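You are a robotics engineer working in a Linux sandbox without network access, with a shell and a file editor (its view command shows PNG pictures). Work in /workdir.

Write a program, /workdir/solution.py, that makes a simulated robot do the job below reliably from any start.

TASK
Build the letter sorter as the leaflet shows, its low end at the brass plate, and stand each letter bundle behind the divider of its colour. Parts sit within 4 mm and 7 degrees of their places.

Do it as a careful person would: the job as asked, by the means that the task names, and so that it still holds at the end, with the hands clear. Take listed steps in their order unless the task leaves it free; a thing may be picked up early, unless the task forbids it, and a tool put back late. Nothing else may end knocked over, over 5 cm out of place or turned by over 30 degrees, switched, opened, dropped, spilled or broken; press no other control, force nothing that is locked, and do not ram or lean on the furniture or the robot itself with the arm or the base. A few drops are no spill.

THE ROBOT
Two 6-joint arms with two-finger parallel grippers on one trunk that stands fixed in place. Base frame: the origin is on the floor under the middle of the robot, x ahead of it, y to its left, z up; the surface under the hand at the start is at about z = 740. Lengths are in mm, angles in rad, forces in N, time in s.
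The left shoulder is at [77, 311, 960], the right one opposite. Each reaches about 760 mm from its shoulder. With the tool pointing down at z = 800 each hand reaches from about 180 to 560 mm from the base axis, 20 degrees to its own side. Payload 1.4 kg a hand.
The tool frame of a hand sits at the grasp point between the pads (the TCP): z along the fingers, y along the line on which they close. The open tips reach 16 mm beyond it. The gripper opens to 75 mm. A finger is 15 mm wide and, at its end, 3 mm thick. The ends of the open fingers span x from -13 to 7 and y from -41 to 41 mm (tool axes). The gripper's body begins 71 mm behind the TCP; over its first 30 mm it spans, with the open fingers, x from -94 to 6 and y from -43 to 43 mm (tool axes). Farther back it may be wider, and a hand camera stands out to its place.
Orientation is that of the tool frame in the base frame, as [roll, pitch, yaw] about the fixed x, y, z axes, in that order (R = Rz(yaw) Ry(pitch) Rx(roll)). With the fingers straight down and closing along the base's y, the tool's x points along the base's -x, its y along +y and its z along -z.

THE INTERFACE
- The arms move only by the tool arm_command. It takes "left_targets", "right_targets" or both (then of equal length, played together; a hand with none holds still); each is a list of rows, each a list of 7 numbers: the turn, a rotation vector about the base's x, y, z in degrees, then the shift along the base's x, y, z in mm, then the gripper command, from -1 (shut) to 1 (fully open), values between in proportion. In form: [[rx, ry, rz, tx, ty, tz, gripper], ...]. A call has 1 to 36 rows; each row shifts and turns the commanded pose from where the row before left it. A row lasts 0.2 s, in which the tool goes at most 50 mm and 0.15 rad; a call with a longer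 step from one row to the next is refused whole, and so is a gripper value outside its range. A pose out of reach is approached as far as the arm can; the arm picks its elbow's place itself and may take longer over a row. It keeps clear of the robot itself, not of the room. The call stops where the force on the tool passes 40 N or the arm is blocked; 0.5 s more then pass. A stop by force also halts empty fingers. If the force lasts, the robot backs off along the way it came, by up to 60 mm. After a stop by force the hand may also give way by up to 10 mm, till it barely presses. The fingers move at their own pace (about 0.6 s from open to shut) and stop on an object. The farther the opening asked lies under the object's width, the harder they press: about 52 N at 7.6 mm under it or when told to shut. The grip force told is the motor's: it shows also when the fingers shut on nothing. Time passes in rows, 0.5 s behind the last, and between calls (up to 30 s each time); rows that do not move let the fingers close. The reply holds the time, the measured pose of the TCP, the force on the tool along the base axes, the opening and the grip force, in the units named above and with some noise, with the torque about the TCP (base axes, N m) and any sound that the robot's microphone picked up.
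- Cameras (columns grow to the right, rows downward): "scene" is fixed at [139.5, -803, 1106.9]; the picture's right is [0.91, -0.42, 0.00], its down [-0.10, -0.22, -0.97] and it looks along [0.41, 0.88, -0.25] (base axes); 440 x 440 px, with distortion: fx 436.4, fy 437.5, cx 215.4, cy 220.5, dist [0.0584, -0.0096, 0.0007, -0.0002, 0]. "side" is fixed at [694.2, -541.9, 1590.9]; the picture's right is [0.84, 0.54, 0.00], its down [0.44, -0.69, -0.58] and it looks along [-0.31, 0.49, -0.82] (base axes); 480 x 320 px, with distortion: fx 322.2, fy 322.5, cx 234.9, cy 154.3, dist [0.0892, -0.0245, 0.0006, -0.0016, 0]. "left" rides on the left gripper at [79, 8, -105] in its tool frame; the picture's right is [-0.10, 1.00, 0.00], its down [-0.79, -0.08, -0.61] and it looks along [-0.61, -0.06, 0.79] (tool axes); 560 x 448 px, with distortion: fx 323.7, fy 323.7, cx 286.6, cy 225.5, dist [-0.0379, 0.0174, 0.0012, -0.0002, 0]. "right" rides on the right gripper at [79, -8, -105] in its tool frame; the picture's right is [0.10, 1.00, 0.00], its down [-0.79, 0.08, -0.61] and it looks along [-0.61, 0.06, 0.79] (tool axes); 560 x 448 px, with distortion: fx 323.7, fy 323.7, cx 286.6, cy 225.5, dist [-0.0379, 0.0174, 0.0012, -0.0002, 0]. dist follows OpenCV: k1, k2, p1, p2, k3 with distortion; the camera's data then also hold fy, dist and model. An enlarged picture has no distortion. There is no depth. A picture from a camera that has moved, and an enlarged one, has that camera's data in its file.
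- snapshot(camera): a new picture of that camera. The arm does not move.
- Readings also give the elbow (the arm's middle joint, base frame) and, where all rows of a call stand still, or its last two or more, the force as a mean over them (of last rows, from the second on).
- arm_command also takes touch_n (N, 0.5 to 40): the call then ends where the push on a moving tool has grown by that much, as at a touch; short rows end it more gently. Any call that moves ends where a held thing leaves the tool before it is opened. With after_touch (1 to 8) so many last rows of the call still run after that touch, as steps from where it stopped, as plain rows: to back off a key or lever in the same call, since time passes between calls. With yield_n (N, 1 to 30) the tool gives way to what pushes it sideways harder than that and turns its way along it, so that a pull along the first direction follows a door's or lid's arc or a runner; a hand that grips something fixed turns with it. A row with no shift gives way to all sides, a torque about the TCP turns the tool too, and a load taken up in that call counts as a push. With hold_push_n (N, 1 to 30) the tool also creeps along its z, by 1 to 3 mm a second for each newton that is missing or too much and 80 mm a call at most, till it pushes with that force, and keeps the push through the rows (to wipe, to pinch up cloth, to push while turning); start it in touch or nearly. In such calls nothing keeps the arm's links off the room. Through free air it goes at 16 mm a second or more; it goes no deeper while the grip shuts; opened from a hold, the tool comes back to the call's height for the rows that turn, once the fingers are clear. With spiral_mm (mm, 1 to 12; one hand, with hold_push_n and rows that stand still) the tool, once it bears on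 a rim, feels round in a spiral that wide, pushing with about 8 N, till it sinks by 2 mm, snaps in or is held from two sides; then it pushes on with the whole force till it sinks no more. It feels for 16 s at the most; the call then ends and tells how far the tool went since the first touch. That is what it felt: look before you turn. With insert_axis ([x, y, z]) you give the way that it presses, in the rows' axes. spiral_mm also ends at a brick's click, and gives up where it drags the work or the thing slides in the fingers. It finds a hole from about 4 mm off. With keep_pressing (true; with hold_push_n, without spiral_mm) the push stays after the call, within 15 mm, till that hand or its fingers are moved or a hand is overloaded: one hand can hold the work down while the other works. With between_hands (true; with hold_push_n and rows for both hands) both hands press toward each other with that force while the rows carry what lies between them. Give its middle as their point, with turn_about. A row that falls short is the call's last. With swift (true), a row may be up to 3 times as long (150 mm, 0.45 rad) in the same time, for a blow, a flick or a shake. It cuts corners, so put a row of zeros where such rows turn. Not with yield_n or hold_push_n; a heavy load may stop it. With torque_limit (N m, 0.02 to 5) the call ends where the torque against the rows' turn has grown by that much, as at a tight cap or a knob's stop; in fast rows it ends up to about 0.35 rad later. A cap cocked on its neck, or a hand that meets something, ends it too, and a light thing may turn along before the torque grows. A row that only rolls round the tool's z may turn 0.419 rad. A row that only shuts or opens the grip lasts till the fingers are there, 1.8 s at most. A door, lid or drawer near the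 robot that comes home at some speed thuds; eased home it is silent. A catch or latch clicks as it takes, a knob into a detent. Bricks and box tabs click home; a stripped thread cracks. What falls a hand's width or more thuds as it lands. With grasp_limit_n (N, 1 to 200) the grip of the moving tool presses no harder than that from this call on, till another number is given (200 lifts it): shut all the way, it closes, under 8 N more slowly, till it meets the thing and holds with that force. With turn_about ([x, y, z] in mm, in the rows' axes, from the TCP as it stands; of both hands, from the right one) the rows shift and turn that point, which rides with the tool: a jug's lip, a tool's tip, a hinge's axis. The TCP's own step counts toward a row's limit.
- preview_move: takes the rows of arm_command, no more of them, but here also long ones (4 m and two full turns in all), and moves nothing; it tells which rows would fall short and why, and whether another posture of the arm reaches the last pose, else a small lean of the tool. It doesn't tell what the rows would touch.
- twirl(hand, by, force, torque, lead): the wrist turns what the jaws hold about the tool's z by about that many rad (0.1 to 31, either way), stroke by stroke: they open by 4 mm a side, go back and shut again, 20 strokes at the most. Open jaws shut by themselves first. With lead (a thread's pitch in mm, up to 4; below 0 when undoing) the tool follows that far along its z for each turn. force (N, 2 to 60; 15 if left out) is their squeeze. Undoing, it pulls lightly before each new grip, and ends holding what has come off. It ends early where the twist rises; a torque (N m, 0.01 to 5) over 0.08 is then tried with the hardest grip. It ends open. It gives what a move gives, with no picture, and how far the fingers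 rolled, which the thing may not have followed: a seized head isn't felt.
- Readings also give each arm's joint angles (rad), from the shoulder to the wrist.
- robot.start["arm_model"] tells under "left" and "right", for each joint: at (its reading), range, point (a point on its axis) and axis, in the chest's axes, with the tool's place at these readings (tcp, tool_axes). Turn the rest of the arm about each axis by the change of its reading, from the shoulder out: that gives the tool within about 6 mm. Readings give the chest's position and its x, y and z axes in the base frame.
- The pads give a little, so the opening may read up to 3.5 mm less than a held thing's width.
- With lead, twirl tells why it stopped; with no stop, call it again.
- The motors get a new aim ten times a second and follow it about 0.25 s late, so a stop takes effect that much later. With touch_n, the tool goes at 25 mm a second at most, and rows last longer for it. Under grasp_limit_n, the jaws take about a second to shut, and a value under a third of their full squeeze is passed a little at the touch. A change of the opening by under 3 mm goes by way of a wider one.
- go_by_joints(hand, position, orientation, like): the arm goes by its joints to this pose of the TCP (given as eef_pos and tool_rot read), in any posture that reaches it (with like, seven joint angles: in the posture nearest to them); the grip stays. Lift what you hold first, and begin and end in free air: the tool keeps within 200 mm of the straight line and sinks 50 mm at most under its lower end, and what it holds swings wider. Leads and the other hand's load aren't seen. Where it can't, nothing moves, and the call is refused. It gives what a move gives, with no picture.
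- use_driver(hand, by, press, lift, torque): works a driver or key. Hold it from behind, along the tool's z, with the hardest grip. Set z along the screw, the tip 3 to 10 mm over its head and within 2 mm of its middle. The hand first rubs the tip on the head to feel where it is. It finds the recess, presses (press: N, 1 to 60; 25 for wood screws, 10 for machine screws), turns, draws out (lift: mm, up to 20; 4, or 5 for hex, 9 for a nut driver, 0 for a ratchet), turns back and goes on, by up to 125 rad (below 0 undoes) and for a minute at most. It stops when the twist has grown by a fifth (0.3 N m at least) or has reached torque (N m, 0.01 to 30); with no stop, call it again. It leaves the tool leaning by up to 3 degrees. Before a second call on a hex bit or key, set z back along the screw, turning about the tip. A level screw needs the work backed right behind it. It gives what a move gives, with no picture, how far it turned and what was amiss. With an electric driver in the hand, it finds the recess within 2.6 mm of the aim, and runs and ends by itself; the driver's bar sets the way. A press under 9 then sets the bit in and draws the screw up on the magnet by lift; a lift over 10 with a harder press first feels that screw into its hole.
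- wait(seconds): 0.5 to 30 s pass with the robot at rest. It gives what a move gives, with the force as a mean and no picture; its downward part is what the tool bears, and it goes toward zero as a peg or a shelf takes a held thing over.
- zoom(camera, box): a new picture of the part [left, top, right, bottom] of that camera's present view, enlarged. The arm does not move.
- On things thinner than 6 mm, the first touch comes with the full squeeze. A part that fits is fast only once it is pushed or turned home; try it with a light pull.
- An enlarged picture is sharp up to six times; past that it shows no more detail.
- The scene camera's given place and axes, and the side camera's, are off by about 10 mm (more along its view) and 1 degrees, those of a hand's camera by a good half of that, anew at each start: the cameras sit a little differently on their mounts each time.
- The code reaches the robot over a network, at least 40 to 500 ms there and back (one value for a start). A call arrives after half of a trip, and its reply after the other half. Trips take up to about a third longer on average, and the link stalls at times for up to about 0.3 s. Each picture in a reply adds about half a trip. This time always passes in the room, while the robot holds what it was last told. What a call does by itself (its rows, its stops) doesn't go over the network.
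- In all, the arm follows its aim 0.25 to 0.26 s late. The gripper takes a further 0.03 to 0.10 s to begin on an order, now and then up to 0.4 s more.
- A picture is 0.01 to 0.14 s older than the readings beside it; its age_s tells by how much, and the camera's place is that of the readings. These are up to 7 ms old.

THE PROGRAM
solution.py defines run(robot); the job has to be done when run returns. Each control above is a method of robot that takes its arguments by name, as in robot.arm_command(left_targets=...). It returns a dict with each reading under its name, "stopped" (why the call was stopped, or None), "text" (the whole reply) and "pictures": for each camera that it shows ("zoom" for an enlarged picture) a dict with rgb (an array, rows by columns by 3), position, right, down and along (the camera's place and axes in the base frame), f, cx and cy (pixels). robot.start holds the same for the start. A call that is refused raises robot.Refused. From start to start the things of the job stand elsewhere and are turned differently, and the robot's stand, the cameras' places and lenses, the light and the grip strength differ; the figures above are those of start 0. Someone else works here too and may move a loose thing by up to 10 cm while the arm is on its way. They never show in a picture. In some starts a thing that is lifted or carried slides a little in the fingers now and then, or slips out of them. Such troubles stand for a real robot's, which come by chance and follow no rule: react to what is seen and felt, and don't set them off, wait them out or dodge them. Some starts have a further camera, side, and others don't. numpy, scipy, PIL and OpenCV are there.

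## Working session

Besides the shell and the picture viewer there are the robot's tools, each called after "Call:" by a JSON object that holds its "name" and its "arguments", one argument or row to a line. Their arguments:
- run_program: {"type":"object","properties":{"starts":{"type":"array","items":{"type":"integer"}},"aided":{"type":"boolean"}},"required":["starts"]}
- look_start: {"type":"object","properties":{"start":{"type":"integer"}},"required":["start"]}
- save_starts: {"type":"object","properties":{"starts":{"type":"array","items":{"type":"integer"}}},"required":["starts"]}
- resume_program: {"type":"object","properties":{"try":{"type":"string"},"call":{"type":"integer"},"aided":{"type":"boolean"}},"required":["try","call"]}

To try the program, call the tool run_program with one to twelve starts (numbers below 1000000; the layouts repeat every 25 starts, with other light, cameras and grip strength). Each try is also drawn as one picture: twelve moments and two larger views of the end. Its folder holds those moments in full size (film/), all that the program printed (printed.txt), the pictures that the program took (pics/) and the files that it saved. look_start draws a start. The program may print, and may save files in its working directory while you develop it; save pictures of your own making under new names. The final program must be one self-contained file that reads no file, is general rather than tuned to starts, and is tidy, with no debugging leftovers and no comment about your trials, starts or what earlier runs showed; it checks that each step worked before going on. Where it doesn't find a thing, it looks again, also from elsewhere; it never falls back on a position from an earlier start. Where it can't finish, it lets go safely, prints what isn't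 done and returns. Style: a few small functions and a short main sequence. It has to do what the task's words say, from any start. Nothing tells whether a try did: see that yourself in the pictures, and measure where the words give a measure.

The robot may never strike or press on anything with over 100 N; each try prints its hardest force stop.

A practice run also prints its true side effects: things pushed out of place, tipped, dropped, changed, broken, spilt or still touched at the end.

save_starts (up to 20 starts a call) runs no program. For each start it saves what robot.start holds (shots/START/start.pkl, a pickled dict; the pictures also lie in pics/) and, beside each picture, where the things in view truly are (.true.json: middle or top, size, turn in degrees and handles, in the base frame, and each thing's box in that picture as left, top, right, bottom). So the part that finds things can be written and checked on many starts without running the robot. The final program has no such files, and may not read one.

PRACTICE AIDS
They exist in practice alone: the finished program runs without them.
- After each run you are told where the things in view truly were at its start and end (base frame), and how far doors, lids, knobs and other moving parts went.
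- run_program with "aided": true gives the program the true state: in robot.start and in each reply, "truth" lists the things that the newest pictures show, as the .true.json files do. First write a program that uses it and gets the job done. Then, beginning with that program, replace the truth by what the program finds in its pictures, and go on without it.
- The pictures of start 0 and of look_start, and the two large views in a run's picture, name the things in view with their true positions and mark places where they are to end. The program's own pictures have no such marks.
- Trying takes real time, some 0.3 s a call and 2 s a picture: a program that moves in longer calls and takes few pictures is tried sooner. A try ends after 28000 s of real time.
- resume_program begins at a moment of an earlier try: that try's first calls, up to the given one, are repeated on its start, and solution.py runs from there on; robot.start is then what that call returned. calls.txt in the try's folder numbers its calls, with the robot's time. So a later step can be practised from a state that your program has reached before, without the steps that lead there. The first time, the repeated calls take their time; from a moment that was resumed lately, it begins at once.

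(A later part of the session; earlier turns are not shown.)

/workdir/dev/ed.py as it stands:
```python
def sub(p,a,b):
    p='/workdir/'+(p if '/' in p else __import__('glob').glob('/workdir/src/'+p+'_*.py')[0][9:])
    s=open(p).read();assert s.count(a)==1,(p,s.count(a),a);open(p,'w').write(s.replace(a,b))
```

```bash
cd /workdir && cat src/b_vision.py src/e_see.py
```

```text
# ---------------------------------------------------------------- fitting shapes to pictures

def camera_pose(picture):
    T = pose(picture['position'])
    T[:3, :3] = Rotation.from_matrix(np.c_[picture['right'], picture['down'], picture['along']]).as_matrix()
    return T


def tint(rgb):
    logs = np.log(rgb + 4)
    return logs[..., [0, 2]] - logs[..., [1]]


def likeness(rgb, stuff):
    """How much colours look like the stuff (an index into STUFF), from 0 to 1."""
    model = np.array(list(TINTS.values()), np.float32)[stuff]
    return np.exp(-.5 * (((tint(rgb) - model[..., :2]) / model[..., 2:]) ** 2).sum(-1))


class View:
    """An undistorted picture with the pose T of its camera, and the solids that ride on the camera."""

    def __init__(self, picture, T, balance=1, riders=()):
        self.rgb = cv2.GaussianBlur(picture['rgb'].astype(np.float32), (0, 0), .6) * np.float32(balance)
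        self.f, self.centre, self.T = picture['f'], np.array([picture['cx'], picture['cy']]), T
        self.size, self.riders = np.array(self.rgb.shape[1::-1]), riders

    def project(self, points):
        local = apply(inv(self.T), points)
        return local[..., :2] / np.maximum(local[..., 2:], 1) * self.f + self.centre

    def inside(self, pixels):
        return ((pixels > 3) & (pixels < self.size - 4)).all(-1)

    def hidden(self, points, solids):
        return pierced(self.T[:3, 3], points, [(shape, self.T @ T) for shape, T in self.riders] + solids)

    def colours(self, pixels):
        pixels = pixels.astype(np.float32)
        return cv2.remap(self.rgb, pixels[..., 0], pixels[..., 1], cv2.INTER_LINEAR, borderMode=cv2.BORDER_REPLICATE)


def visible_edges(view, shape, T, solids):
    """The edge samples of a shape at T that the view should show, in the base frame."""
    s = shape.samples.copy()
    s[:, :3] = apply(T, s[:, :3])
    s[:, 3:12] = (s[:, 3:12].reshape(-1, 3) @ T[:3, :3].T).reshape(-1, 9)
    grazing = np.where((s[:, 6:9] == s[:, 9:12]).all(1, keepdims=True), .2, .05)
    facing = np.einsum('nfk,nk->nf', s[:, 6:12].reshape(-1, 2, 3), unit(view.T[:3, 3] - s[:, :3])) > grazing
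    keep = facing.any(1) & (~facing.all(1) | (s[:, 14] > 0)) & view.inside(view.project(s[:, :3]))
    keep[keep] = ~view.hidden(s[keep, :3], solids)
    return np.c_[s[keep], facing[keep]]


def edge_candidates(view, s, radius):
    """Across each sample: the offsets (px) and strengths of the likeliest edges, and px per mm of motion."""
    pixel = view.project(s[:, :3])
    along = view.project(s[:, :3] + s[:, 3:6]) - pixel
    length, along = norm(along, axis=1) * s[:, 15], unit(along)
    across = along[:, ::-1] * (1, -1)
    line = pixel[:, None] + np.arange(-radius - 4, radius + 5)[:, None] * across[:, None]
    rgb = sum(view.colours(line + k * along[:, None]) for k in (-1, 0, 1)) / 3
    change = rgb[:, 3:-1] - rgb[:, 1:-3]
    slope = np.sqrt(change.mean(-1) ** 2 + 4 * change.var(-1))
    before, here, after = slope[:, 1:-3], slope[:, 2:-2], slope[:, 3:-1]
    peak = (here > before) & (here >= after) & view.inside(line[:, 4:-4])
    offset = np.arange(-radius, radius + 1) + .5 * (before - after) / np.minimum(before - 2 * here + after, -1e-6)
    side_a, side_b = rgb[:, 6:-2], rgb[:, 2:-6]
    contrast = (here / (rgb[:, 4:-4].mean(-1) + 15)) ** 2
    strength = peak * contrast / (contrast + .008)
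    stuff, facing = s[:, 12:14].astype(int), s[:, 16:18] > 0
    for face, (near, far) in enumerate(((side_a, rgb[:, 8:]), (side_b, rgb[:, :-8]))):
        alike = np.maximum(likeness(near, stuff[:, [face]]), .7 * likeness(far, stuff[:, [face]]))
        strength *= np.where(facing[:, [face]], .1 + .9 * alike, 1)
    # Between two faces of one colour, the one that faces upward is the brighter.
    upward = np.where(facing.all(1), s[:, 8] - s[:, 11], (facing[:, 0] & (s[:, 8] > .6)) * 1. - (facing[:, 1] & (s[:, 11] > .6)))
    darker = (side_a - side_b).sum(-1) * (upward * (abs(upward) > .5))[:, None] < 0
    strength *= np.where(darker & (norm(tint(side_a) - tint(side_b), axis=-1) < .25), .2, 1)
    best = np.argsort(-strength, axis=1)[:, :min(8, 2 + radius // 3)]
    gradient = np.stack([((view.project(s[:, :3] + .01 * axis) - pixel) * across).sum(1) * 100 for axis in (X, Y, Z)], 1)
    offset = np.take_along_axis(np.where(peak, offset, 1e3), best, 1)
    return offset, np.take_along_axis(strength, best, 1), gradient, np.minimum(length / 4, 1)


def motion_rows(points, gradient, T):
    """Px of edge motion per degree and mm that the pose T, which carries the points, moves in its own axes."""
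    return np.c_[np.radians(np.cross(points - T[:3, 3], gradient)) @ T[:3, :3], gradient @ T[:3, :3]]


def solve(J, offset, strength, weight, stiffness, pull, starts, widths):
    """The step that best lays the samples on candidate edges, searched from many starts with narrowing windows."""
    steps = starts
    for width in widths:
        miss = offset - (steps @ J.T)[..., None]
        match = strength / (1 + (miss / width) ** 2) ** 2
        choice = match.argmax(-1)[..., None]
        miss, match = (np.take_along_axis(v, choice, -1)[..., 0] for v in (miss, match))
        score = match @ weight - .1 * (((steps @ stiffness) - 2 * pull) * steps).sum(1)
        w = match * weight / max(1, width / 2) ** 2
        normal = (J.T * w[:, None]) @ J + stiffness
        steps = steps + np.linalg.solve(normal, ((w * miss) @ J + pull - steps @ stiffness)[..., None])[..., 0]
    return steps[score.argmax()]


def own_step(T, other):
    """The turn and shift from T to the other pose, in T's own axes."""
    return step_to(np.eye(4), inv(T) @ other)


def belief_terms(free, beliefs):
    """Normal equations of the beliefs: (thing, expected pose, spread, what it rides on or None)."""
    stiffness, pull = np.zeros((6 * len(free),) * 2), np.zeros(6 * len(free))
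    for thing, expected, spread, carrier in beliefs:
        rows = np.zeros((6, len(free), 6))
        rows[:, free.index(thing)] = np.eye(6)
        if carrier in free:
            R, lever = expected[:3, :3].T, np.radians(np.cross(np.eye(3), expected[:3, 3])).T
            rows[:, free.index(carrier)] = -np.block([[R, 0 * R], [R @ lever, R]])
        rows = rows.reshape(6, -1) / np.c_[list(spread)]
        stiffness += rows.T @ rows
        pull += rows.T @ (own_step(thing.T, expected if carrier is None else carrier.T @ expected) / spread)
    return stiffness, pull


def fit(views, things, solids, beliefs, radii):
    """Moves the views and things that the beliefs name until the things' edges lie on those in the pictures.

    One round for each search radius (px). Notes each thing's share of matched edges, and returns that of all.
    """
    free = list(dict.fromkeys(belief[0] for belief in beliefs))
    random = np.random.default_rng(0)
    for thing in things:
        thing.share = 0
    for radius in radii:
        blocks, owner = [], []
        for view in views:
            for index, thing in enumerate(things):
                s = visible_edges(view, thing.shape, thing.T, [(solid.shape, solid.T) for solid in solids])
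                if len(s):
                    offset, strength, gradient, weight = edge_candidates(view, s, radius)
                    J = np.zeros((len(s), len(free), 6))
                    for mover, sign in ((thing, 1), (view, -1)):
                        if mover in free:
                            J[:, free.index(mover)] = sign * motion_rows(s[:, :3], gradient, mover.T)
                    blocks.append((J.reshape(len(s), -1), offset, strength, weight))
                    owner += [index] * len(s)
        if not blocks:
            return 0
        J, offset, strength, weight = (np.concatenate(column) for column in zip(*blocks))
        stiffness, pull = belief_terms(free, beliefs)
        starts, some, widths = np.zeros((1, len(pull))), slice(None), [2.5, 2, 1.5, 1.5, 1.5, 1.5]
        if radius > 5:
            spread = inv(stiffness + J.T @ J / len(J) / (radius / 3) ** 2)
            starts = random.multivariate_normal(starts[0], spread, 4 * radius) * np.c_[np.linspace(0, 1.3, 4 * radius)]
            some = slice(None, None, 1 + len(J) // 600)
            widths = list(np.geomspace(radius / 5 + 1, 2, 9)) + [2, 2]
        step = solve(J[some], offset[some], strength[some], weight[some], stiffness, pull, starts, widths)
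        for mover, own in zip(free, step.reshape(-1, 6)):
            mover.T = mover.T @ pose(own[3:], own[:3])
    matched = ((abs(offset - (J @ step)[:, None]) < 1.3) & (strength > .15)).any(1) * weight
    hits, counts = (np.bincount(owner, values, len(things)) for values in (matched, weight))
    for thing, share in zip(things, hits / (counts + 3)):
        thing.share = share
    return hits.sum() / (counts.sum() + 10)


def place_all(movers, poses):
    for mover, T in zip(movers, poses):
        mover.T = T


def best_fit(view, things, solids, belief, *rounds):
    """Fits the one mover of the belief with each list of radii in turn, till most edges match, and keeps the best."""
    mover, trials = belief[0], []
    start = mover.T
    for radii in rounds:
        mover.T = start
        trials.append((fit([view], things, solids, [belief], radii), mover.T))
        if trials[-1][0] > .85:
            break
    share, mover.T = max(trials, key=lambda trial: trial[0])
    return share


# ---------------------------------------------------------------- finding things

LOOSE_VIEW = (3, 3, 3, 14, 14, 14)  # spreads of beliefs: degrees about, then mm along, a thing's own x, y and z
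PLAY = (2.5, .3, .6, 3, 1.2, .4)
SEEN, FOUND = .55, .64  # the share of its edges that a thing must show where it is expected, and elsewhere
WHOLE_TABLE = [(x, y) for x in (400, 550) for y in range(-375, 376, 150)]
VANTAGES = [((170, 190, 1130), (400, 150)), ((230, 330, 1130), (500, 30)), ((250, 330, 1150), (480, 330))]


class Lost(Trouble):
    """A base is not where it was last seen."""

    def __init__(self, base):
        super().__init__(f'the {base.name} is not where it was')
        self.base = base


def calibrate(hand):
    """Finds the camera's cast from the table's colour, and how it sits on the hand from the fingers' outlines."""
    view = hand.look()
    rgb = view.colours(view.project(np.mgrid[360:700:8, -500:500:8, TABLE:TABLE + 1][..., 0].T)).reshape(-1, 3)
    cast = np.ones(3)
    for _ in range(6):
        weight = likeness(rgb * cast, STUFF.index('table')) ** .3
        cast = TABLE_COLOUR / np.average(rgb, axis=0, weights=weight)
    hand.balance = hand.balance * cast
    view.T, view.rgb, view.riders = hand.given_mount, view.rgb * np.float32(cast), []
    fingers = SimpleNamespace(shape=finger_outlines(), T=np.eye(4))
    share = fit([view], [fingers], [], [(view, view.T, (.6, .6, .6, 6, 6, 9), None)], (60, 12, 4))
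    if share > .75:
        hand.mount = view.T
    return share > .75


def standing(scene, base):
    """The beliefs that the parts on a base stand at their seats."""
    return [(part, base.T @ part.seat, PLAY, None) for part in scene.group(base)[1:]]


def lock(hand, view, scene, base):
    """Fits the view to a base and its parts, and returns the share of their edges that it shows."""
    group, solids = scene.group(base), scene.things + [scene.other(hand)]
    loose = (view, view.T, LOOSE_VIEW, None)
    share = best_fit(view, group, solids, loose, (5, 5, 4), (40, 10, 4))
    if share < .35:
        return share
    fit([view], group, solids, [loose], (4,))
    for belief in standing(scene, base):
        if belief[0].share < .7:
            best_fit(view, belief[:1], solids, belief, (4,), (18, 8, 4), (40, 10, 4))
    return fit([view], group, solids, [loose] + standing(scene, base), (4, 4))


def likely_poses(view, scene, base, yaws):
    """Poses of a base on the table, sorted by how well its colours and those of its parts match the view."""
    small = cv2.resize(view.rgb, None, fx=.25, fy=.25, interpolation=cv2.INTER_AREA)
    maps = np.stack([likeness(small, stuff) for stuff in range(len(STUFF))])
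    pixels = np.indices(small.shape[:2]).reshape(2, -1).T[:, ::-1] * 4 + 1.5
    rays = np.c_[(pixels - view.centre) / view.f, np.ones(len(pixels))]
    maps[:, view.hidden(apply(view.T, 500 * rays), []).reshape(small.shape[:2])] = .25
    maps[:, [0, -1]] = maps[:, :, [0, -1]] = .25
    eye, grid = view.T[:3, 3], np.mgrid[-72:73:12, -72:73:12, :1].reshape(3, -1).T
    taken, found = np.array([other.T[:3, 3] for other in scene.bases if other is not base]), []
    for T in (on_table(*centre, yaw) for centre in WHOLE_TABLE for yaw in yaws):
        solids = [(thing.shape, T @ thing.seat) for thing in scene.group(base)]
        spots = np.concatenate([np.c_[apply(at, shape.spots[:, :3]), shape.spots[:, 3:6] @ at[:3, :3].T,
                                      shape.spots[:, 6]] for shape, at in solids])
        weight = (spots[:, 3:6] * unit(eye - spots[:, :3])).sum(1)
        seen = weight > .15
        seen[seen] = ~pierced(eye, spots[seen, :3], solids)
        pixels = np.clip(view.project(spots[seen, :3] + grid[:, None]), 0, view.size - 1).astype(int) // 4
        score = maps[spots[seen, 6].astype(int), pixels[..., 1], pixels[..., 0]] @ weight[seen] / weight[seen].sum()
        score *= norm(T[:3, 3] + grid[:, None] - taken, axis=-1).min(1) > 160
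        found.append((score.max(), shifted(T, grid[score.argmax()])))
    return [T for _, T in sorted(found, key=lambda item: -item[0])]


def adopt(hand, view, scene, base):
    """Takes the hand's height and tilt from a fitted view, and the base's place on the table."""
    change = stepped(view.T, -step_to(hand.T @ hand.mount, view.T) * FLAT) @ inv(view.T)
    scene.move(base, change @ base.T)
    view.T = change @ view.T
    hand.seen_from(view)


def search(hand, view, scene, base, yaws):
    """Looks for a base all over the table and tells whether the view shows it."""
    group, camera, trials = scene.group(base), view.T, []
    before = [thing.T for thing in group]
    for T in likely_poses(view, scene, base, yaws)[:6]:
        place_all([view] + group, [camera] + [T @ thing.seat for thing in group])
        trials.append((lock(hand, view, scene, base), view.T, [thing.T for thing in group]))
    share, view.T, poses = max(trials, key=lambda trial: trial[0])
    place_all(group, poses if share > FOUND else before)
    if share > FOUND:
        adopt(hand, view, scene, base)
    return share > FOUND


def sight(hand, scene, base, focus=None):
    """A fitted view of a base through the hand's camera."""
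    view = hand.look(focus)
    share = lock(hand, view, scene, base)
    error = step_to(hand.read @ hand.mount, view.T)
    if share < SEEN or norm(error[:2]) > 10 or abs(error[5]) > 30:
        raise Lost(base)
    adopt(hand, view, scene, base)
    return view


def stand_back(hand, scene, vantage=0):
    (x, y, z), (ahead, aside) = VANTAGES[vantage]
    hand.travel(hand.aimed((x, y * hand.side, z), (ahead, aside * hand.side, TABLE + 20)), scene.headroom())


def find(hand, scene, base, yaws):
    """Looks over the whole table for a base, from one vantage after the other."""
    for vantage in range(len(VANTAGES)):
        stand_back(hand, scene, vantage)
        if search(hand, hand.look(), scene, base, yaws):
            return
    raise Trouble(f'the {base.name} cannot be found')


def find_again(scene, base):
    for hand in scene.hands:
        stand_back(hand, scene)
    hand = min(scene.hands, key=lambda hand: 1000 * bool(hand.part) - hand.side * base.T[1, 3])
    hand.opening = 75
    find(hand, scene, base, bearing(base.T[:, 0]) + np.arange(-48, 49, 8))


def square_up(scene):
    """Has the right hand find the plinth too, and turns the scene so that both hands are seen where they are read."""
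    (left, right), plinth, by_left = scene.hands, scene.plinth, scene.plinth.T
    find(right, scene, plinth, bearing(by_left[:, 0]) + np.arange(-16, 17, 8))
    seen, read = np.array([inv(by_left) @ left.T, inv(plinth.T) @ right.T]), np.array([left.read, right.read])
    T = on_table(0, 0, bearing((read[0] - read[1])[:, 3]) - bearing((seen[0] - seen[1])[:, 3]))
    T[:2, 3] = (read - T @ seen)[:, :2, 3].mean(0)
    scene.move(scene.holders[0], T @ inv(by_left) @ scene.holders[0].T)
    scene.move(plinth, T)
    for hand, relative in zip(scene.hands, seen):
        hand.error = step_to(hand.read, T @ relative)


def table_front(view, plinth):
    """How near to the robot the table reaches in front of the plinth."""
    start = apply(plinth.T, plinth.corners)[:, 0].min() - 15
    points = np.mgrid[start:150:-3, -150:151:10, TABLE:TABLE + 1][:, :, :, 0].transpose(1, 2, 0) + plinth.T[1, 3] * Y
    pixels = view.project(points)
    on_table_top = ((likeness(view.colours(pixels), STUFF.index('table')) > .2) & view.inside(pixels)).mean(1) > .4
    return points[np.argmin(on_table_top), 0, 0]


def end_face(end):
    """Points on an end face of the plinth, and which of them the brass plate would cover."""
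    points = np.array([(x, -107, z) for x in np.r_[-84:-44:4, -28:29:4, 48:85:4] for z in (8, 12, 16)])
    return apply(end, points), abs(points[:, 0]) < 30


def plain_sight(eye, end, scene):
    """How squarely an eye sees an end face of the plinth, or zero where too much of it is hidden."""
    points, on_plate = end_face(end)
    free = ~pierced(eye, points, solids_of(scene.things))
    return -end[:3, 1] @ unit(eye - points.mean(0)) * (min(free[on_plate].mean(), free[~on_plate].mean()) > .6)


def face_brass_plate(scene):
    """Looks at an end of the plinth and turns its frame so that the brass plate is at -y."""
    plinth = scene.plinth
    eyes = [(hand, np.array([x, y * hand.side, 1070])) for hand in scene.hands
            for x in (150, 250, 350) for y in (150, 250, 350, 420)]
    sights = [(hand, eye, turn) for hand, eye in eyes for turn in (0, 180)
              if hand.reach(hand.aimed(eye, plinth.T[:3, 3])) > 0]
    sights.sort(key=lambda s: -plain_sight(s[1], plinth.T @ pose(turn=s[2] * Z), scene))
    for hand, eye, turn in sights[:6]:
        hand.travel(hand.aimed(eye, plinth.T[:3, 3]), scene.headroom())
        sight(hand, scene, plinth)
        view = sight(hand, scene, plinth, apply(plinth.T, plinth.corners))
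        points, on_plate = end_face(plinth.T @ pose(turn=turn * Z))
        free = ~view.hidden(points, solids_of(scene.things))
        yellowness = -tint(view.colours(view.project(points)[None])[0])[:, 1]
        stand_back(hand, scene)
        if min((free & on_plate).sum(), (free & ~on_plate).sum()) > 12:
            brass = np.median(yellowness[free & on_plate]) - np.median(yellowness[free & ~on_plate])
            if not .06 < brass < .14:
                plinth.T = plinth.T @ pose(turn=(turn if brass > .1 else turn + 180) * Z)
                return
    raise Trouble('the brass plate cannot be made out')


def survey(scene):
    (left, right), (boards, letters, plinth) = scene.hands, scene.bases
    for hand in scene.hands:
        if not any(stand_back(hand, scene, vantage) or calibrate(hand) for vantage in range(len(VANTAGES))):
            raise Trouble(f'the {hand.name} camera does not show its fingers')
    find(left, scene, boards, range(0, 360, 8))
    find(left, scene, plinth, range(0, 180, 8))
    square_up(scene)
    find(right, scene, letters, range(0, 360, 8))
    scene.front = table_front(sight(left, scene, plinth), plinth)
    face_brass_plate(scene)
```

```bash
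cd /workdir && cat dev/dbg.py dev/build.sh dev/ed.py dev/mkres.py dev/t10.py dev/ov.py dev/vt.py
```

```text
# ---- development only
import time as _t, pickle as _pk, traceback as _tb
np.set_printoptions(precision=1, suppress=True, linewidth=200, legacy='1.25')
def heading(T): return bearing(T[:, 0])
_log = open('log.txt', 'w')
_S = SimpleNamespace(n=0, t=0, truth={}, scene=None, depth=0, ov=0, last=None, shares=[])
def L(*a): print('%3d %4.0f' % (_S.n, _S.t), ' ' * _S.depth, ' '.join(' '.join(map(str, a)).split()).replace('[ ', '[').replace(' ]', ']').replace('-0. ', '0 ').replace('. ', ' ').replace('.]', ']'), file=_log, flush=True)
class Spy:
    def __init__(s, r):
        s.r = r; s.start = r.start; s.Refused = r.Refused; s.keep(r.start)
    def keep(s, rep):
        tr = rep.get('truth')
        if tr:
            tr = tr['things'] if isinstance(tr, dict) and 'things' in tr else tr
            _S.truth = tr
    def __getattr__(s, k):
        f = getattr(s.r, k)
        def g(**kw):
            rep = f(**kw); _S.n += 1; _S.t = rep.get('t', _S.t); s.keep(rep); _S.last = rep
            if rep.get('stopped') and 'left the tool' in rep['stopped']: print('DROP', _S.n, [(h.part.name, h.T[:3, 3].round()) for h in _S.scene.hands if h.part], rep['stopped'][:18])
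            if rep.get('stopped'): L('STOPPED', rep['stopped'], rep['text'][:200].replace('\n', ' | '))
            if k == 'arm_command':
                for line in rep['text'].split('\n'):
                    if 'out of reach' in line: L('TEXT', line[:300], [np.round(v, 2).tolist() for kk, v in rep.items() if 'joint angles' in kk])
                for line in rep['text'].split('\n'):
                    if 'sound' in line.lower() or 'heard' in line.lower(): L('SOUND', line[:200])
            return rep
        return g
def overlay(view, things, solids, k=2):
    im = cv2.resize(np.clip(view.rgb[..., ::-1], 0, 255).astype(np.uint8), None, fx=k, fy=k, interpolation=cv2.INTER_CUBIC)
    for t in things:
        s = visible_edges(view, t.shape, t.T, [(o.shape, o.T) for o in solids])
        if not len(s): continue
        off, st, g, w = edge_candidates(view, s, 4)
        ok = ((abs(off) < 1.3) & (st > .15)).any(1)
        for u, o in zip((view.project(s[:, :3]) + .5) * k - .5, ok): cv2.circle(im, tuple(np.round(u * 4).astype(int)), 4, (0, 255, 0) if o else (255, 0, 255), -1, 8, 2)
    return im
def true_T(thing):
    name = {'plinth': 'sorter plinth', 'first rail': 'stepped rail', 'second rail': 'stepped rail'}.get(thing.name, thing.name.replace(' bundle', ' letter bundle'))
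    c = [t for t in _S.truth if t['name'] == name]
    if not c: return None
    t = min(c, key=lambda t: norm(np.array(t['centre']) - apply(thing.T, Z * t['size'][2] / 2)))
    return t
def rel_err(part):
    "estimate minus truth of the part's middle, in the plinth's frame"
    pl = _S.scene.plinth; a, b = true_T(part), true_T(pl)
    if not a or not b: return ''
    P = on_table(*b['centre'][:2], b['yaw'])
    tr = apply(inv(P), a['centre']); es = apply(inv(pl.T) @ part.T, Z * a['size'][2] / 2)
    return 'err %s yaw %.1f tilt %s' % (es - tr, (heading(inv(pl.T) @ part.T) - a['yaw'] + b['yaw'] + 90) % 180 - 90, a['tilt'])
def base_err(base):
    a = true_T(base)
    if not a: return ''
    return 'err %s %.1f' % (base.T[:2, 3] - a['centre'][:2], (heading(base.T) - a['yaw'] + 180) % 360 - 180)
def wrap(name, before=None, after=None, owner=None):
    f = getattr(owner, name) if owner else globals()[name]
    def g(*a, **k):
        if before: L(name, before(*a, **k))
        _S.depth += bool(before)
        try: r = f(*a, **k)
        except Trouble as e:
            L('!!', name, e); raise
        finally: _S.depth -= bool(before)
        if after:
            o = after(r, *a, **k)
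            if o is not None: L(name, o)
        return r
    setattr(owner, name, g) if owner else globals().__setitem__(name, g)
_fits = []
def _fit_after(r, views, things, solids, beliefs, radii):
    _fits.append((r, views, things, solids)); del _fits[:-6]
def _save(tag, views, things, solids):
    for i, v in enumerate(views):
        cv2.imwrite('ov_%03d_%s%d.jpg' % (_S.n, tag, i), overlay(v, things, solids, 1.5), [1, 88])
def _dump(tag, **k):
    sc = _S.scene
    _pk.dump(dict(T={t.name: t.T for t in sc.things}, base={t.name: t.base and t.base.name for t in sc.things}, seat={t.name: t.seat for t in sc.things}, truth=_S.truth,
                  place={t.name: t.place for t in sc.things}, dragged={t.name: t.dragged for t in sc.things}, front=sc.front, arranged=sc.arranged,
                  hands={h.name: dict(opening=h.opening, given_mount=h.given_mount, lens={k: v for k, v in h.lens.items() if k != 'rgb'}, T=h.T, read=h.read, mount=h.mount, balance=h.balance, width=h.width, hold=h.hold, part=h.part and h.part.name) for h in sc.hands}, **k),
             open('st_%03d_%s.pkl' % (_S.n, tag), 'wb'))
def _sight_after(v, hand, scene, base, *a, **k):
    if v is None: return '%s %s None' % (hand.name, base.name)
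    _save('s', [v], scene.group(base), scene.things + [scene.other(hand)]); _dump('s', view=v.T)
    return '%s %s %.2f (%s) e %s %s' % (hand.name[0], base.name[:6], _S.share, ' '.join('%d' % (10 * t.share) for t in scene.group(base)), hand.error, base_err(base))
def _watch_after(res, hand, scene, *a, **k):
    r, views, things, solids = _fits[-1]; part = hand.part or things[-1]
    _save('w', views, things, solids); _dump('w', views=[v.T for v in views])
    off = own_step(scene.plinth.T @ part.place, part.T)
    f = _S.last.get(hand.name + '_ft_force')
    return '%.2f %.2f off %s hold %s %s' % (part.share, r, off, own_step(_S.hold0, hand.hold), rel_err(part))
def _take_after(r, hand, scene, thing, grip, *a, **k):
    _S.hold0 = inv(grip)
    return 'width %.1f off %s' % (hand.width, own_step(thing.T @ grip, hand.T))
def _follow_after(r, hand, poses, *a, **k):
    return '%s %d -> %s lag %s F %s' % (hand.name[0], len(poses), hand.T[:3, 3], step_to(hand.read, hand.aim), np.array(_S.last[hand.name + '_ft_force']).round())
wrap('fit', after=_fit_after)
wrap('lock', after=lambda r, *a, **k: (setattr(_S, 'share', r), _S.shares.append(r))[0])
wrap('calibrate', after=lambda r, h: '%s %s %s' % (h.name, r, own_step(h.given_mount, h.mount)))
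wrap('search', after=lambda r, h, v, sc, b, *a: (_save('f', [v], sc.group(b), sc.things), '%s %s %s %s %s' % (b.name, r, b.T[:2, 3], round(heading(b.T)), base_err(b)) + ' shares ' + ' '.join('%.2f' % x for x in _S.shares[-6:]))[1])
_sight0 = sight
def sight(hand, scene, base, *a, **k):
    try: return _sight0(hand, scene, base, *a, **k)
    except Lost:
        v = _fits[-1][1][0]; _save('x', [v], scene.group(base), scene.things); _dump('x', view=hand.T @ hand.mount); L('lost %.2f' % _S.share, base_err(base)); raise
wrap('sight', after=_sight_after)
wrap('watch', after=_watch_after)
wrap('table_front', after=lambda r, *a: r)
wrap('face_brass_plate', before=lambda sc: '', after=lambda r, sc: base_err(sc.plinth))
wrap('take', before=lambda h, sc, t, g, *a, **k: '%s %s x %d lean %d' % (h.name, t.name, g[0, 3], np.degrees(np.arcsin(-g[2, 0]))), after=_take_after)
wrap('slide', before=lambda sc, b, s: '%s %s' % (b.name, s), after=lambda r, sc, b, s: 'dragged %s' % b.dragged)
wrap('square_up', after=lambda r, sc: '%s %s %s' % (sc.hands[0].error, sc.hands[1].error, base_err(sc.plinth)))
wrap('plinth_slide', after=lambda r, sc: str(r))
wrap('recover', before=lambda *a: '')
wrap('put', before=lambda h, *a: h.part.name)
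wrap('let_go', before=lambda h, *a: '')
wrap('build', before=lambda sc, p: p.name)
wrap('follow', after=_follow_after, owner=Hand)
wrap('grip', after=lambda r, h, o: '%s %s -> %.1f' % (h.name[0], o, r), owner=Hand)
wrap('__init__', after=lambda r, sc, *a: setattr(_S, 'scene', sc), owner=Scene)
_run = run
def run(robot):
    t0 = _t.process_time()
    try: _run(Spy(robot))
    except Exception: print(_tb.format_exc()[-60:]); L(_tb.format_exc())
    print('calls', _S.n, 't', _S.t, 'cpu %d' % (_t.process_time() - t0))
#!/bin/bash
# usage: build.sh extra files...
cd /workdir
cat src/[a-z]_*.py > solution.py
for f in "$@"; do echo >> solution.py; echo >> solution.py; cat dev/$f.py >> solution.py; done
python3 -m py_compile solution.py && wc -l solution.py
def sub(p,a,b):
    p='/workdir/'+(p if '/' in p else __import__('glob').glob('/workdir/src/'+p+'_*.py')[0][9:])
    s=open(p).read();assert s.count(a)==1,(p,s.count(a),a);open(p,'w').write(s.replace(a,b))
"""usage: mkres.py rundir call [snippet]: builds a solution that restores the scene of that call and goes on"""
import sys,glob,pickle,base64,subprocess,numpy as np
sys.path.insert(0,'/workdir/dev')
from common import load_start
d,n=sys.argv[1],int(sys.argv[2])
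f=[f for f in sorted(glob.glob(d+'/st_*.pkl'),key=lambda f:int(f.split('/')[-1].split('_')[1])) if int(f.split('/')[-1].split('_')[1])<=n][-1];print(f)
S=pickle.load(open(f,'rb'));S.pop('truth')
if 'place' not in S:
    st,_=load_start(int(d.rstrip('/').split('start')[-1]));S['start']={k:v for k,v in st.items() if k!='pictures'}
    S['start']['pictures']={h:{k:v for k,v in st['pictures'][h].items() if k!='rgb'} for h in ('left','right')}
body=open(sys.argv[3]).read() if len(sys.argv)>3 else 'def resumed(robot, scene):\n    work(robot, scene)\n'
open('/workdir/dev/res.py','w').write('''import base64 as _b64
_STATE = _pk.loads(_b64.b64decode(%r))
def _restore(robot):
    S = _STATE; now = robot.start
    blank = np.zeros((448, 560, 3), np.uint8)
    if 'start' in S: robot.start = dict(S['start'], pictures={h: dict(p, rgb=blank) for h, p in S['start']['pictures'].items()})
    else: robot.start = dict(now, pictures={h: dict(H['lens'], rgb=blank) for h, H in S['hands'].items()})
    if 'left_eef_pos' not in robot.start: robot.start.update(now := robot.wait(seconds=.5), pictures=robot.start['pictures'])
    sc = Scene(robot); by = {t.name: t for t in sc.things}
    if 'left_eef_pos' not in now: now = robot.wait(seconds=.5)
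    for t in sc.things:
        t.T, t.base, t.seat = S['T'][t.name], by.get(S['base'][t.name]), S['seat'][t.name]
        t.place = S['place'][t.name] if 'place' in S else t.seat if t.base is sc.plinth else t.place
        t.dragged = S.get('dragged', {}).get(t.name, np.zeros(3))
    sc.front, sc.arranged = S.get('front', 290), S.get('arranged', sc.plinth.T)
    for h in sc.hands:
        H = S['hands'][h.name]
        h.mount, h.balance, h.hold, h.part = H['mount'], H['balance'], H['hold'], by.get(H['part'])
        h.given_mount, h.error = H.get('given_mount', h.given_mount), step_to(H['read'], H['T'])
        h.opening = H.get('opening', 0 if h.part else H['width']); h.note(now); h.aim = h.read
        if h.part: _S.hold0 = h.hold
    return sc
%s
def _run(robot):
    _S.n = %d
    resumed(robot, _restore(robot))
'''%(base64.b64encode(pickle.dumps(S)).decode(),body,n))
subprocess.run(['/workdir/dev/build.sh','dbg','res'])
from vt import *
edge=[280,300,300,300,283,290,295,305,280,240,230,320,330,300,290,285,290,285,240,230,300,300,280,355,290]
def desc(g):
    lean=np.degrees(np.arcsin(-g[2,0]));return '%d/%d'%(g[0,3],round(lean))
for st in map(int,sys.argv[1:]) if len(sys.argv)>1 else range(25):
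    t=time.time();sc=Scene(Still(st));TP=true_poses(st)
    for b,T in zip(sc.bases,TP): sc.move(b,T)
    sc.front=edge[st];s=plinth_slide(sc);o='%d yaw %d P%s'%(st,heading(TP[2]),None if s is None else s[2:5])
    if s is not None:
        h,th,g=best_handle(sc,sc.plinth,s);o+=' %s %d'%(h.name[0],spare_reach(h,sc.plinth.T@g));sc.move(sc.plinth,stepped(sc.plinth.T,s))
    for p in sc.parts:
        s=holder_slide(sc,p)
        if s is not None: o+=' H%s'%s[3:5];p.base.dragged+=s[3:];sc.move(p.base,stepped(p.base.T,s))
        g,pl=best_way(sc,p);h=sc.hand_for(p)
        a,b=spare_reach(h,p.T@g),spare_reach(h,sc.plinth.T@pl@g)
        o+=' '+desc(g)+('(%d,%d)'%(a,b) if min(a,b)<12 else '')
        ob=sc.other(h);tool=sc.plinth.T@pl@g;L=lookout(ob,sc,sc.plinth.T@pl,tool);room=norm((apply(L, HAND_CORNERS) - tool[:3, 3])[:, :2], axis=1).min()
        eye=(L@ob.mount)[:3,3];sl=np.degrees(np.arccos(abs(unit((eye-(sc.plinth.T@pl)[:3,3])[:2])@(sc.plinth.T@pl)[:2,1])))
        if room<180 or ob.reach(L)<8 or abs(sl-45)>25: o+='[r%d s%d %d]'%(room,sl,ob.reach(L))
        p.base,p.seat,p.T=sc.plinth,pl,sc.plinth.T@pl
    print(o,'t%d'%(time.time()-t))
import sys,glob,os; sys.path.insert(0,'/workdir/dev')
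from vt import *
d=sys.argv[1]
if not os.path.isdir(d): d=sorted(glob.glob('/workdir/runs/*_start'+d))[-1]
fs=[]
for k in sys.argv[2].split(','):
    fs+=sorted(glob.glob(d+'/ov_%03d_*'%int(k))) if k.isdigit() else [pic_of(d,int(k[1:]))]
if os.path.exists('/workdir/dev/a.png'): os.remove('/workdir/dev/a.png')
n=len(fs);mont(fs,'/workdir/dev/a.png',cols=1 if n==1 else 2 if n<5 else 3,**(dict(W=840,H=672) if n<3 else dict(W=700,H=560) if n<5 else {}))
import sys,time,os; sys.path.insert(0,'/workdir/dev')
from common import load_start,json,glob,pickle
from mont import mont
for f in sorted(glob.glob('/workdir/src/[a-z]_*.py')): exec(compile(open(f).read() if 'a_geom' in f else open(f).read(),f,'exec'))
np.set_printoptions(precision=2,suppress=True,linewidth=160,legacy='1.25')
def heading(T): return bearing(T[:, 0])
def load_pic(f):
    p=json.load(open(f.replace('.png','.json')));p['rgb']=cv2.imread(f)[...,::-1]
    return p
def true_poses(s):
    d,T=load_start(s%25)
    return [on_table(*T[n]['centre'][:2],T[n]['yaw']) for n in ('board holder','letter holder','sorter plinth')]
def overlay(view,things,solids,k=2):
    im=cv2.resize(np.clip(view.rgb[...,::-1],0,255).astype(np.uint8),None,fx=k,fy=k,interpolation=cv2.INTER_CUBIC)
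    for t in things:
        s=visible_edges(view,t.shape,t.T,[(o.shape,o.T) for o in solids])
        if not len(s): continue
        off,st,g,w=edge_candidates(view,s,4)
        ok=((abs(off)<1.3)&(st>.15)).any(1)
        for u,o in zip((view.project(s[:,:3])+.5)*k-.5,ok): cv2.circle(im,tuple(np.round(u*4).astype(int)),4,(0,255,0) if o else (255,0,255),-1,8,2)
    return im
class Still:
    def __init__(s,st,f=None): s.start,_=load_start(st%25);s.f=f
    def zoom(s,camera,box): return dict(pictures=dict(zoom=load_pic(s.f)))
def rundir(d):
    return d if os.path.isdir(d) else sorted(glob.glob('/workdir/runs/*_start%s'%d))[-1]
def pic_of(d,n):
    z=[int(l.split()[0]) for l in open(d+'/calls.txt') if 'zoom' in l]
    return sorted(glob.glob(d+'/pics/*_zoom.png'),key=lambda f:int(f.split('/')[-1].split('_')[0]))[z.index(n)]
def load_state(d,n,tag=None):
    d=rundir(str(d));f=sorted(glob.glob(d+'/st_%03d_%s.pkl'%(n,tag or '*')))[0];S=pickle.load(open(f,'rb'))
    sc=Scene(Still(int(d.split('start')[-1])));by={t.name:t for t in sc.things}
    for t in sc.things: t.T,t.base,t.seat=S['T'][t.name],by.get(S['base'][t.name]),S['seat'][t.name]
    for h in sc.hands:
        H=S['hands'][h.name];h.read,h.mount,h.balance,h.width,h.hold,h.part=H['read'],H['mount'],H['balance'],H['width'],H['hold'],by.get(H['part'])
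        h.error=step_to(h.read,H['T']);h.shape=hand_shape(h.width)
    views=[]
    Ts=S['views'] if 'views' in S else [S['view']]
    for k,T in zip(range(n-len(Ts)+1,n+1),Ts):
        p=load_pic(pic_of(d,k));h=min(sc.hands,key=lambda h:norm((h.T@h.mount)[:3,3]-T[:3,3]))
        v=View(p,T,h.balance,[(h.shape,inv(h.mount))]);v.hand=h;v.pic=p;views.append(v)
    return sc,views,S,by
def residuals(view,thing,solids,radius=5):
    "per model edge: middle, direction, n, median px offset, px per mm along the local axes"
    s=visible_edges(view,thing.shape,thing.T,[(o.shape,o.T) for o in solids])
    if not len(s): return []
    off,st,g,w=edge_candidates(view,s,radius);loc=apply(inv(thing.T),s[:,:3]);d=s[:,3:6]@thing.T[:3,:3];g=g@thing.T[:3,:3]
    foot=loc-(loc*d).sum(1,keepdims=True)*d;key=np.round(np.c_[foot,d*10],1)+0.;out=[]
    for k in np.unique(key,axis=0):
        m=(key==k).all(1)&(st[:,0]>.1)
        if m.sum()>2: out.append((k[:3],k[3:]/10,m.sum(),np.median(off[m,0]),np.median(st[m,0]),g[m].mean(0)))
    return out
```

```bash
cd /workdir && python3 - <<'E'
import sys; sys.path.insert(0,'dev')
from ed import sub
sub('d',"(14, 40, 28, ","(14, 40, 26, ")
E
cd dev && (python3 t10.py 0 2 5 > /tmp/a.txt 2>&1 & python3 t10.py 12 23 11 > /tmp/b.txt 2>&1; wait; cat /tmp/a.txt /tmp/b.txt); cd .. && dev/build.sh dbg
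```

```text
0 yaw 89 P[ 10 -90   0] r 20 H[-110   45] 60/0 60/0 0/10 0/10 22/10 -22/20 H[110 -45] 0/20 H[-50   0] 22/0 0/0 -22/0 H[50  0] 0/0 t33
2 yaw -92 P[   0 -130   45] r 20 H[-80  45] -60/10(6,20) 60/30(20,-49) H[40 15] 66/40 -66/20 -66/10 -22/0 H[ 40 -45] -44/0 H[-90   0] 0/10 44/20 0/0 H[90  0] 0/0 t35
5 yaw -98 P[  0 -40  45] r 20 H[-60  15] -60/10 60/30(20,9) -66/-30 -66/20 -44/10 0/0 H[ 60 -15] -22/0 H[-70   0] 0/10 44/20 0/0 H[70  0] 22/0 t34
12 yaw 179 P[  0 -70   0] r 20 H[-110  -30] 60/40(-32,5) 60/30 -66/40 -66/30 66/10 22/0 H[110  30] 22/10 H[-90   0] 0/10 0/10 22/10 H[90  0] 44/0 t34
23 yaw 82 P[  10 -130   45] r 0 H[-30  45] 20/10(-98,-50) H[ 0 45] 60/30 0/10 22/10 66/10 66/-30 H[ 30 -45] 22/30 H[-60 -15] -44/20 -44/10 0/50 H[60 15] -44/0(20,-12) t35
11 yaw -99 P[ 10 -90  45] r 20 H[-60  45] 60/10(9,14) 60/30 -66/-20 66/10 0/10 0/0 H[ 60 -45] 0/0 H[-50   0] 44/20 22/40 22/0 H[50  0] 44/0(20,2) t34
1322 solution.py
```

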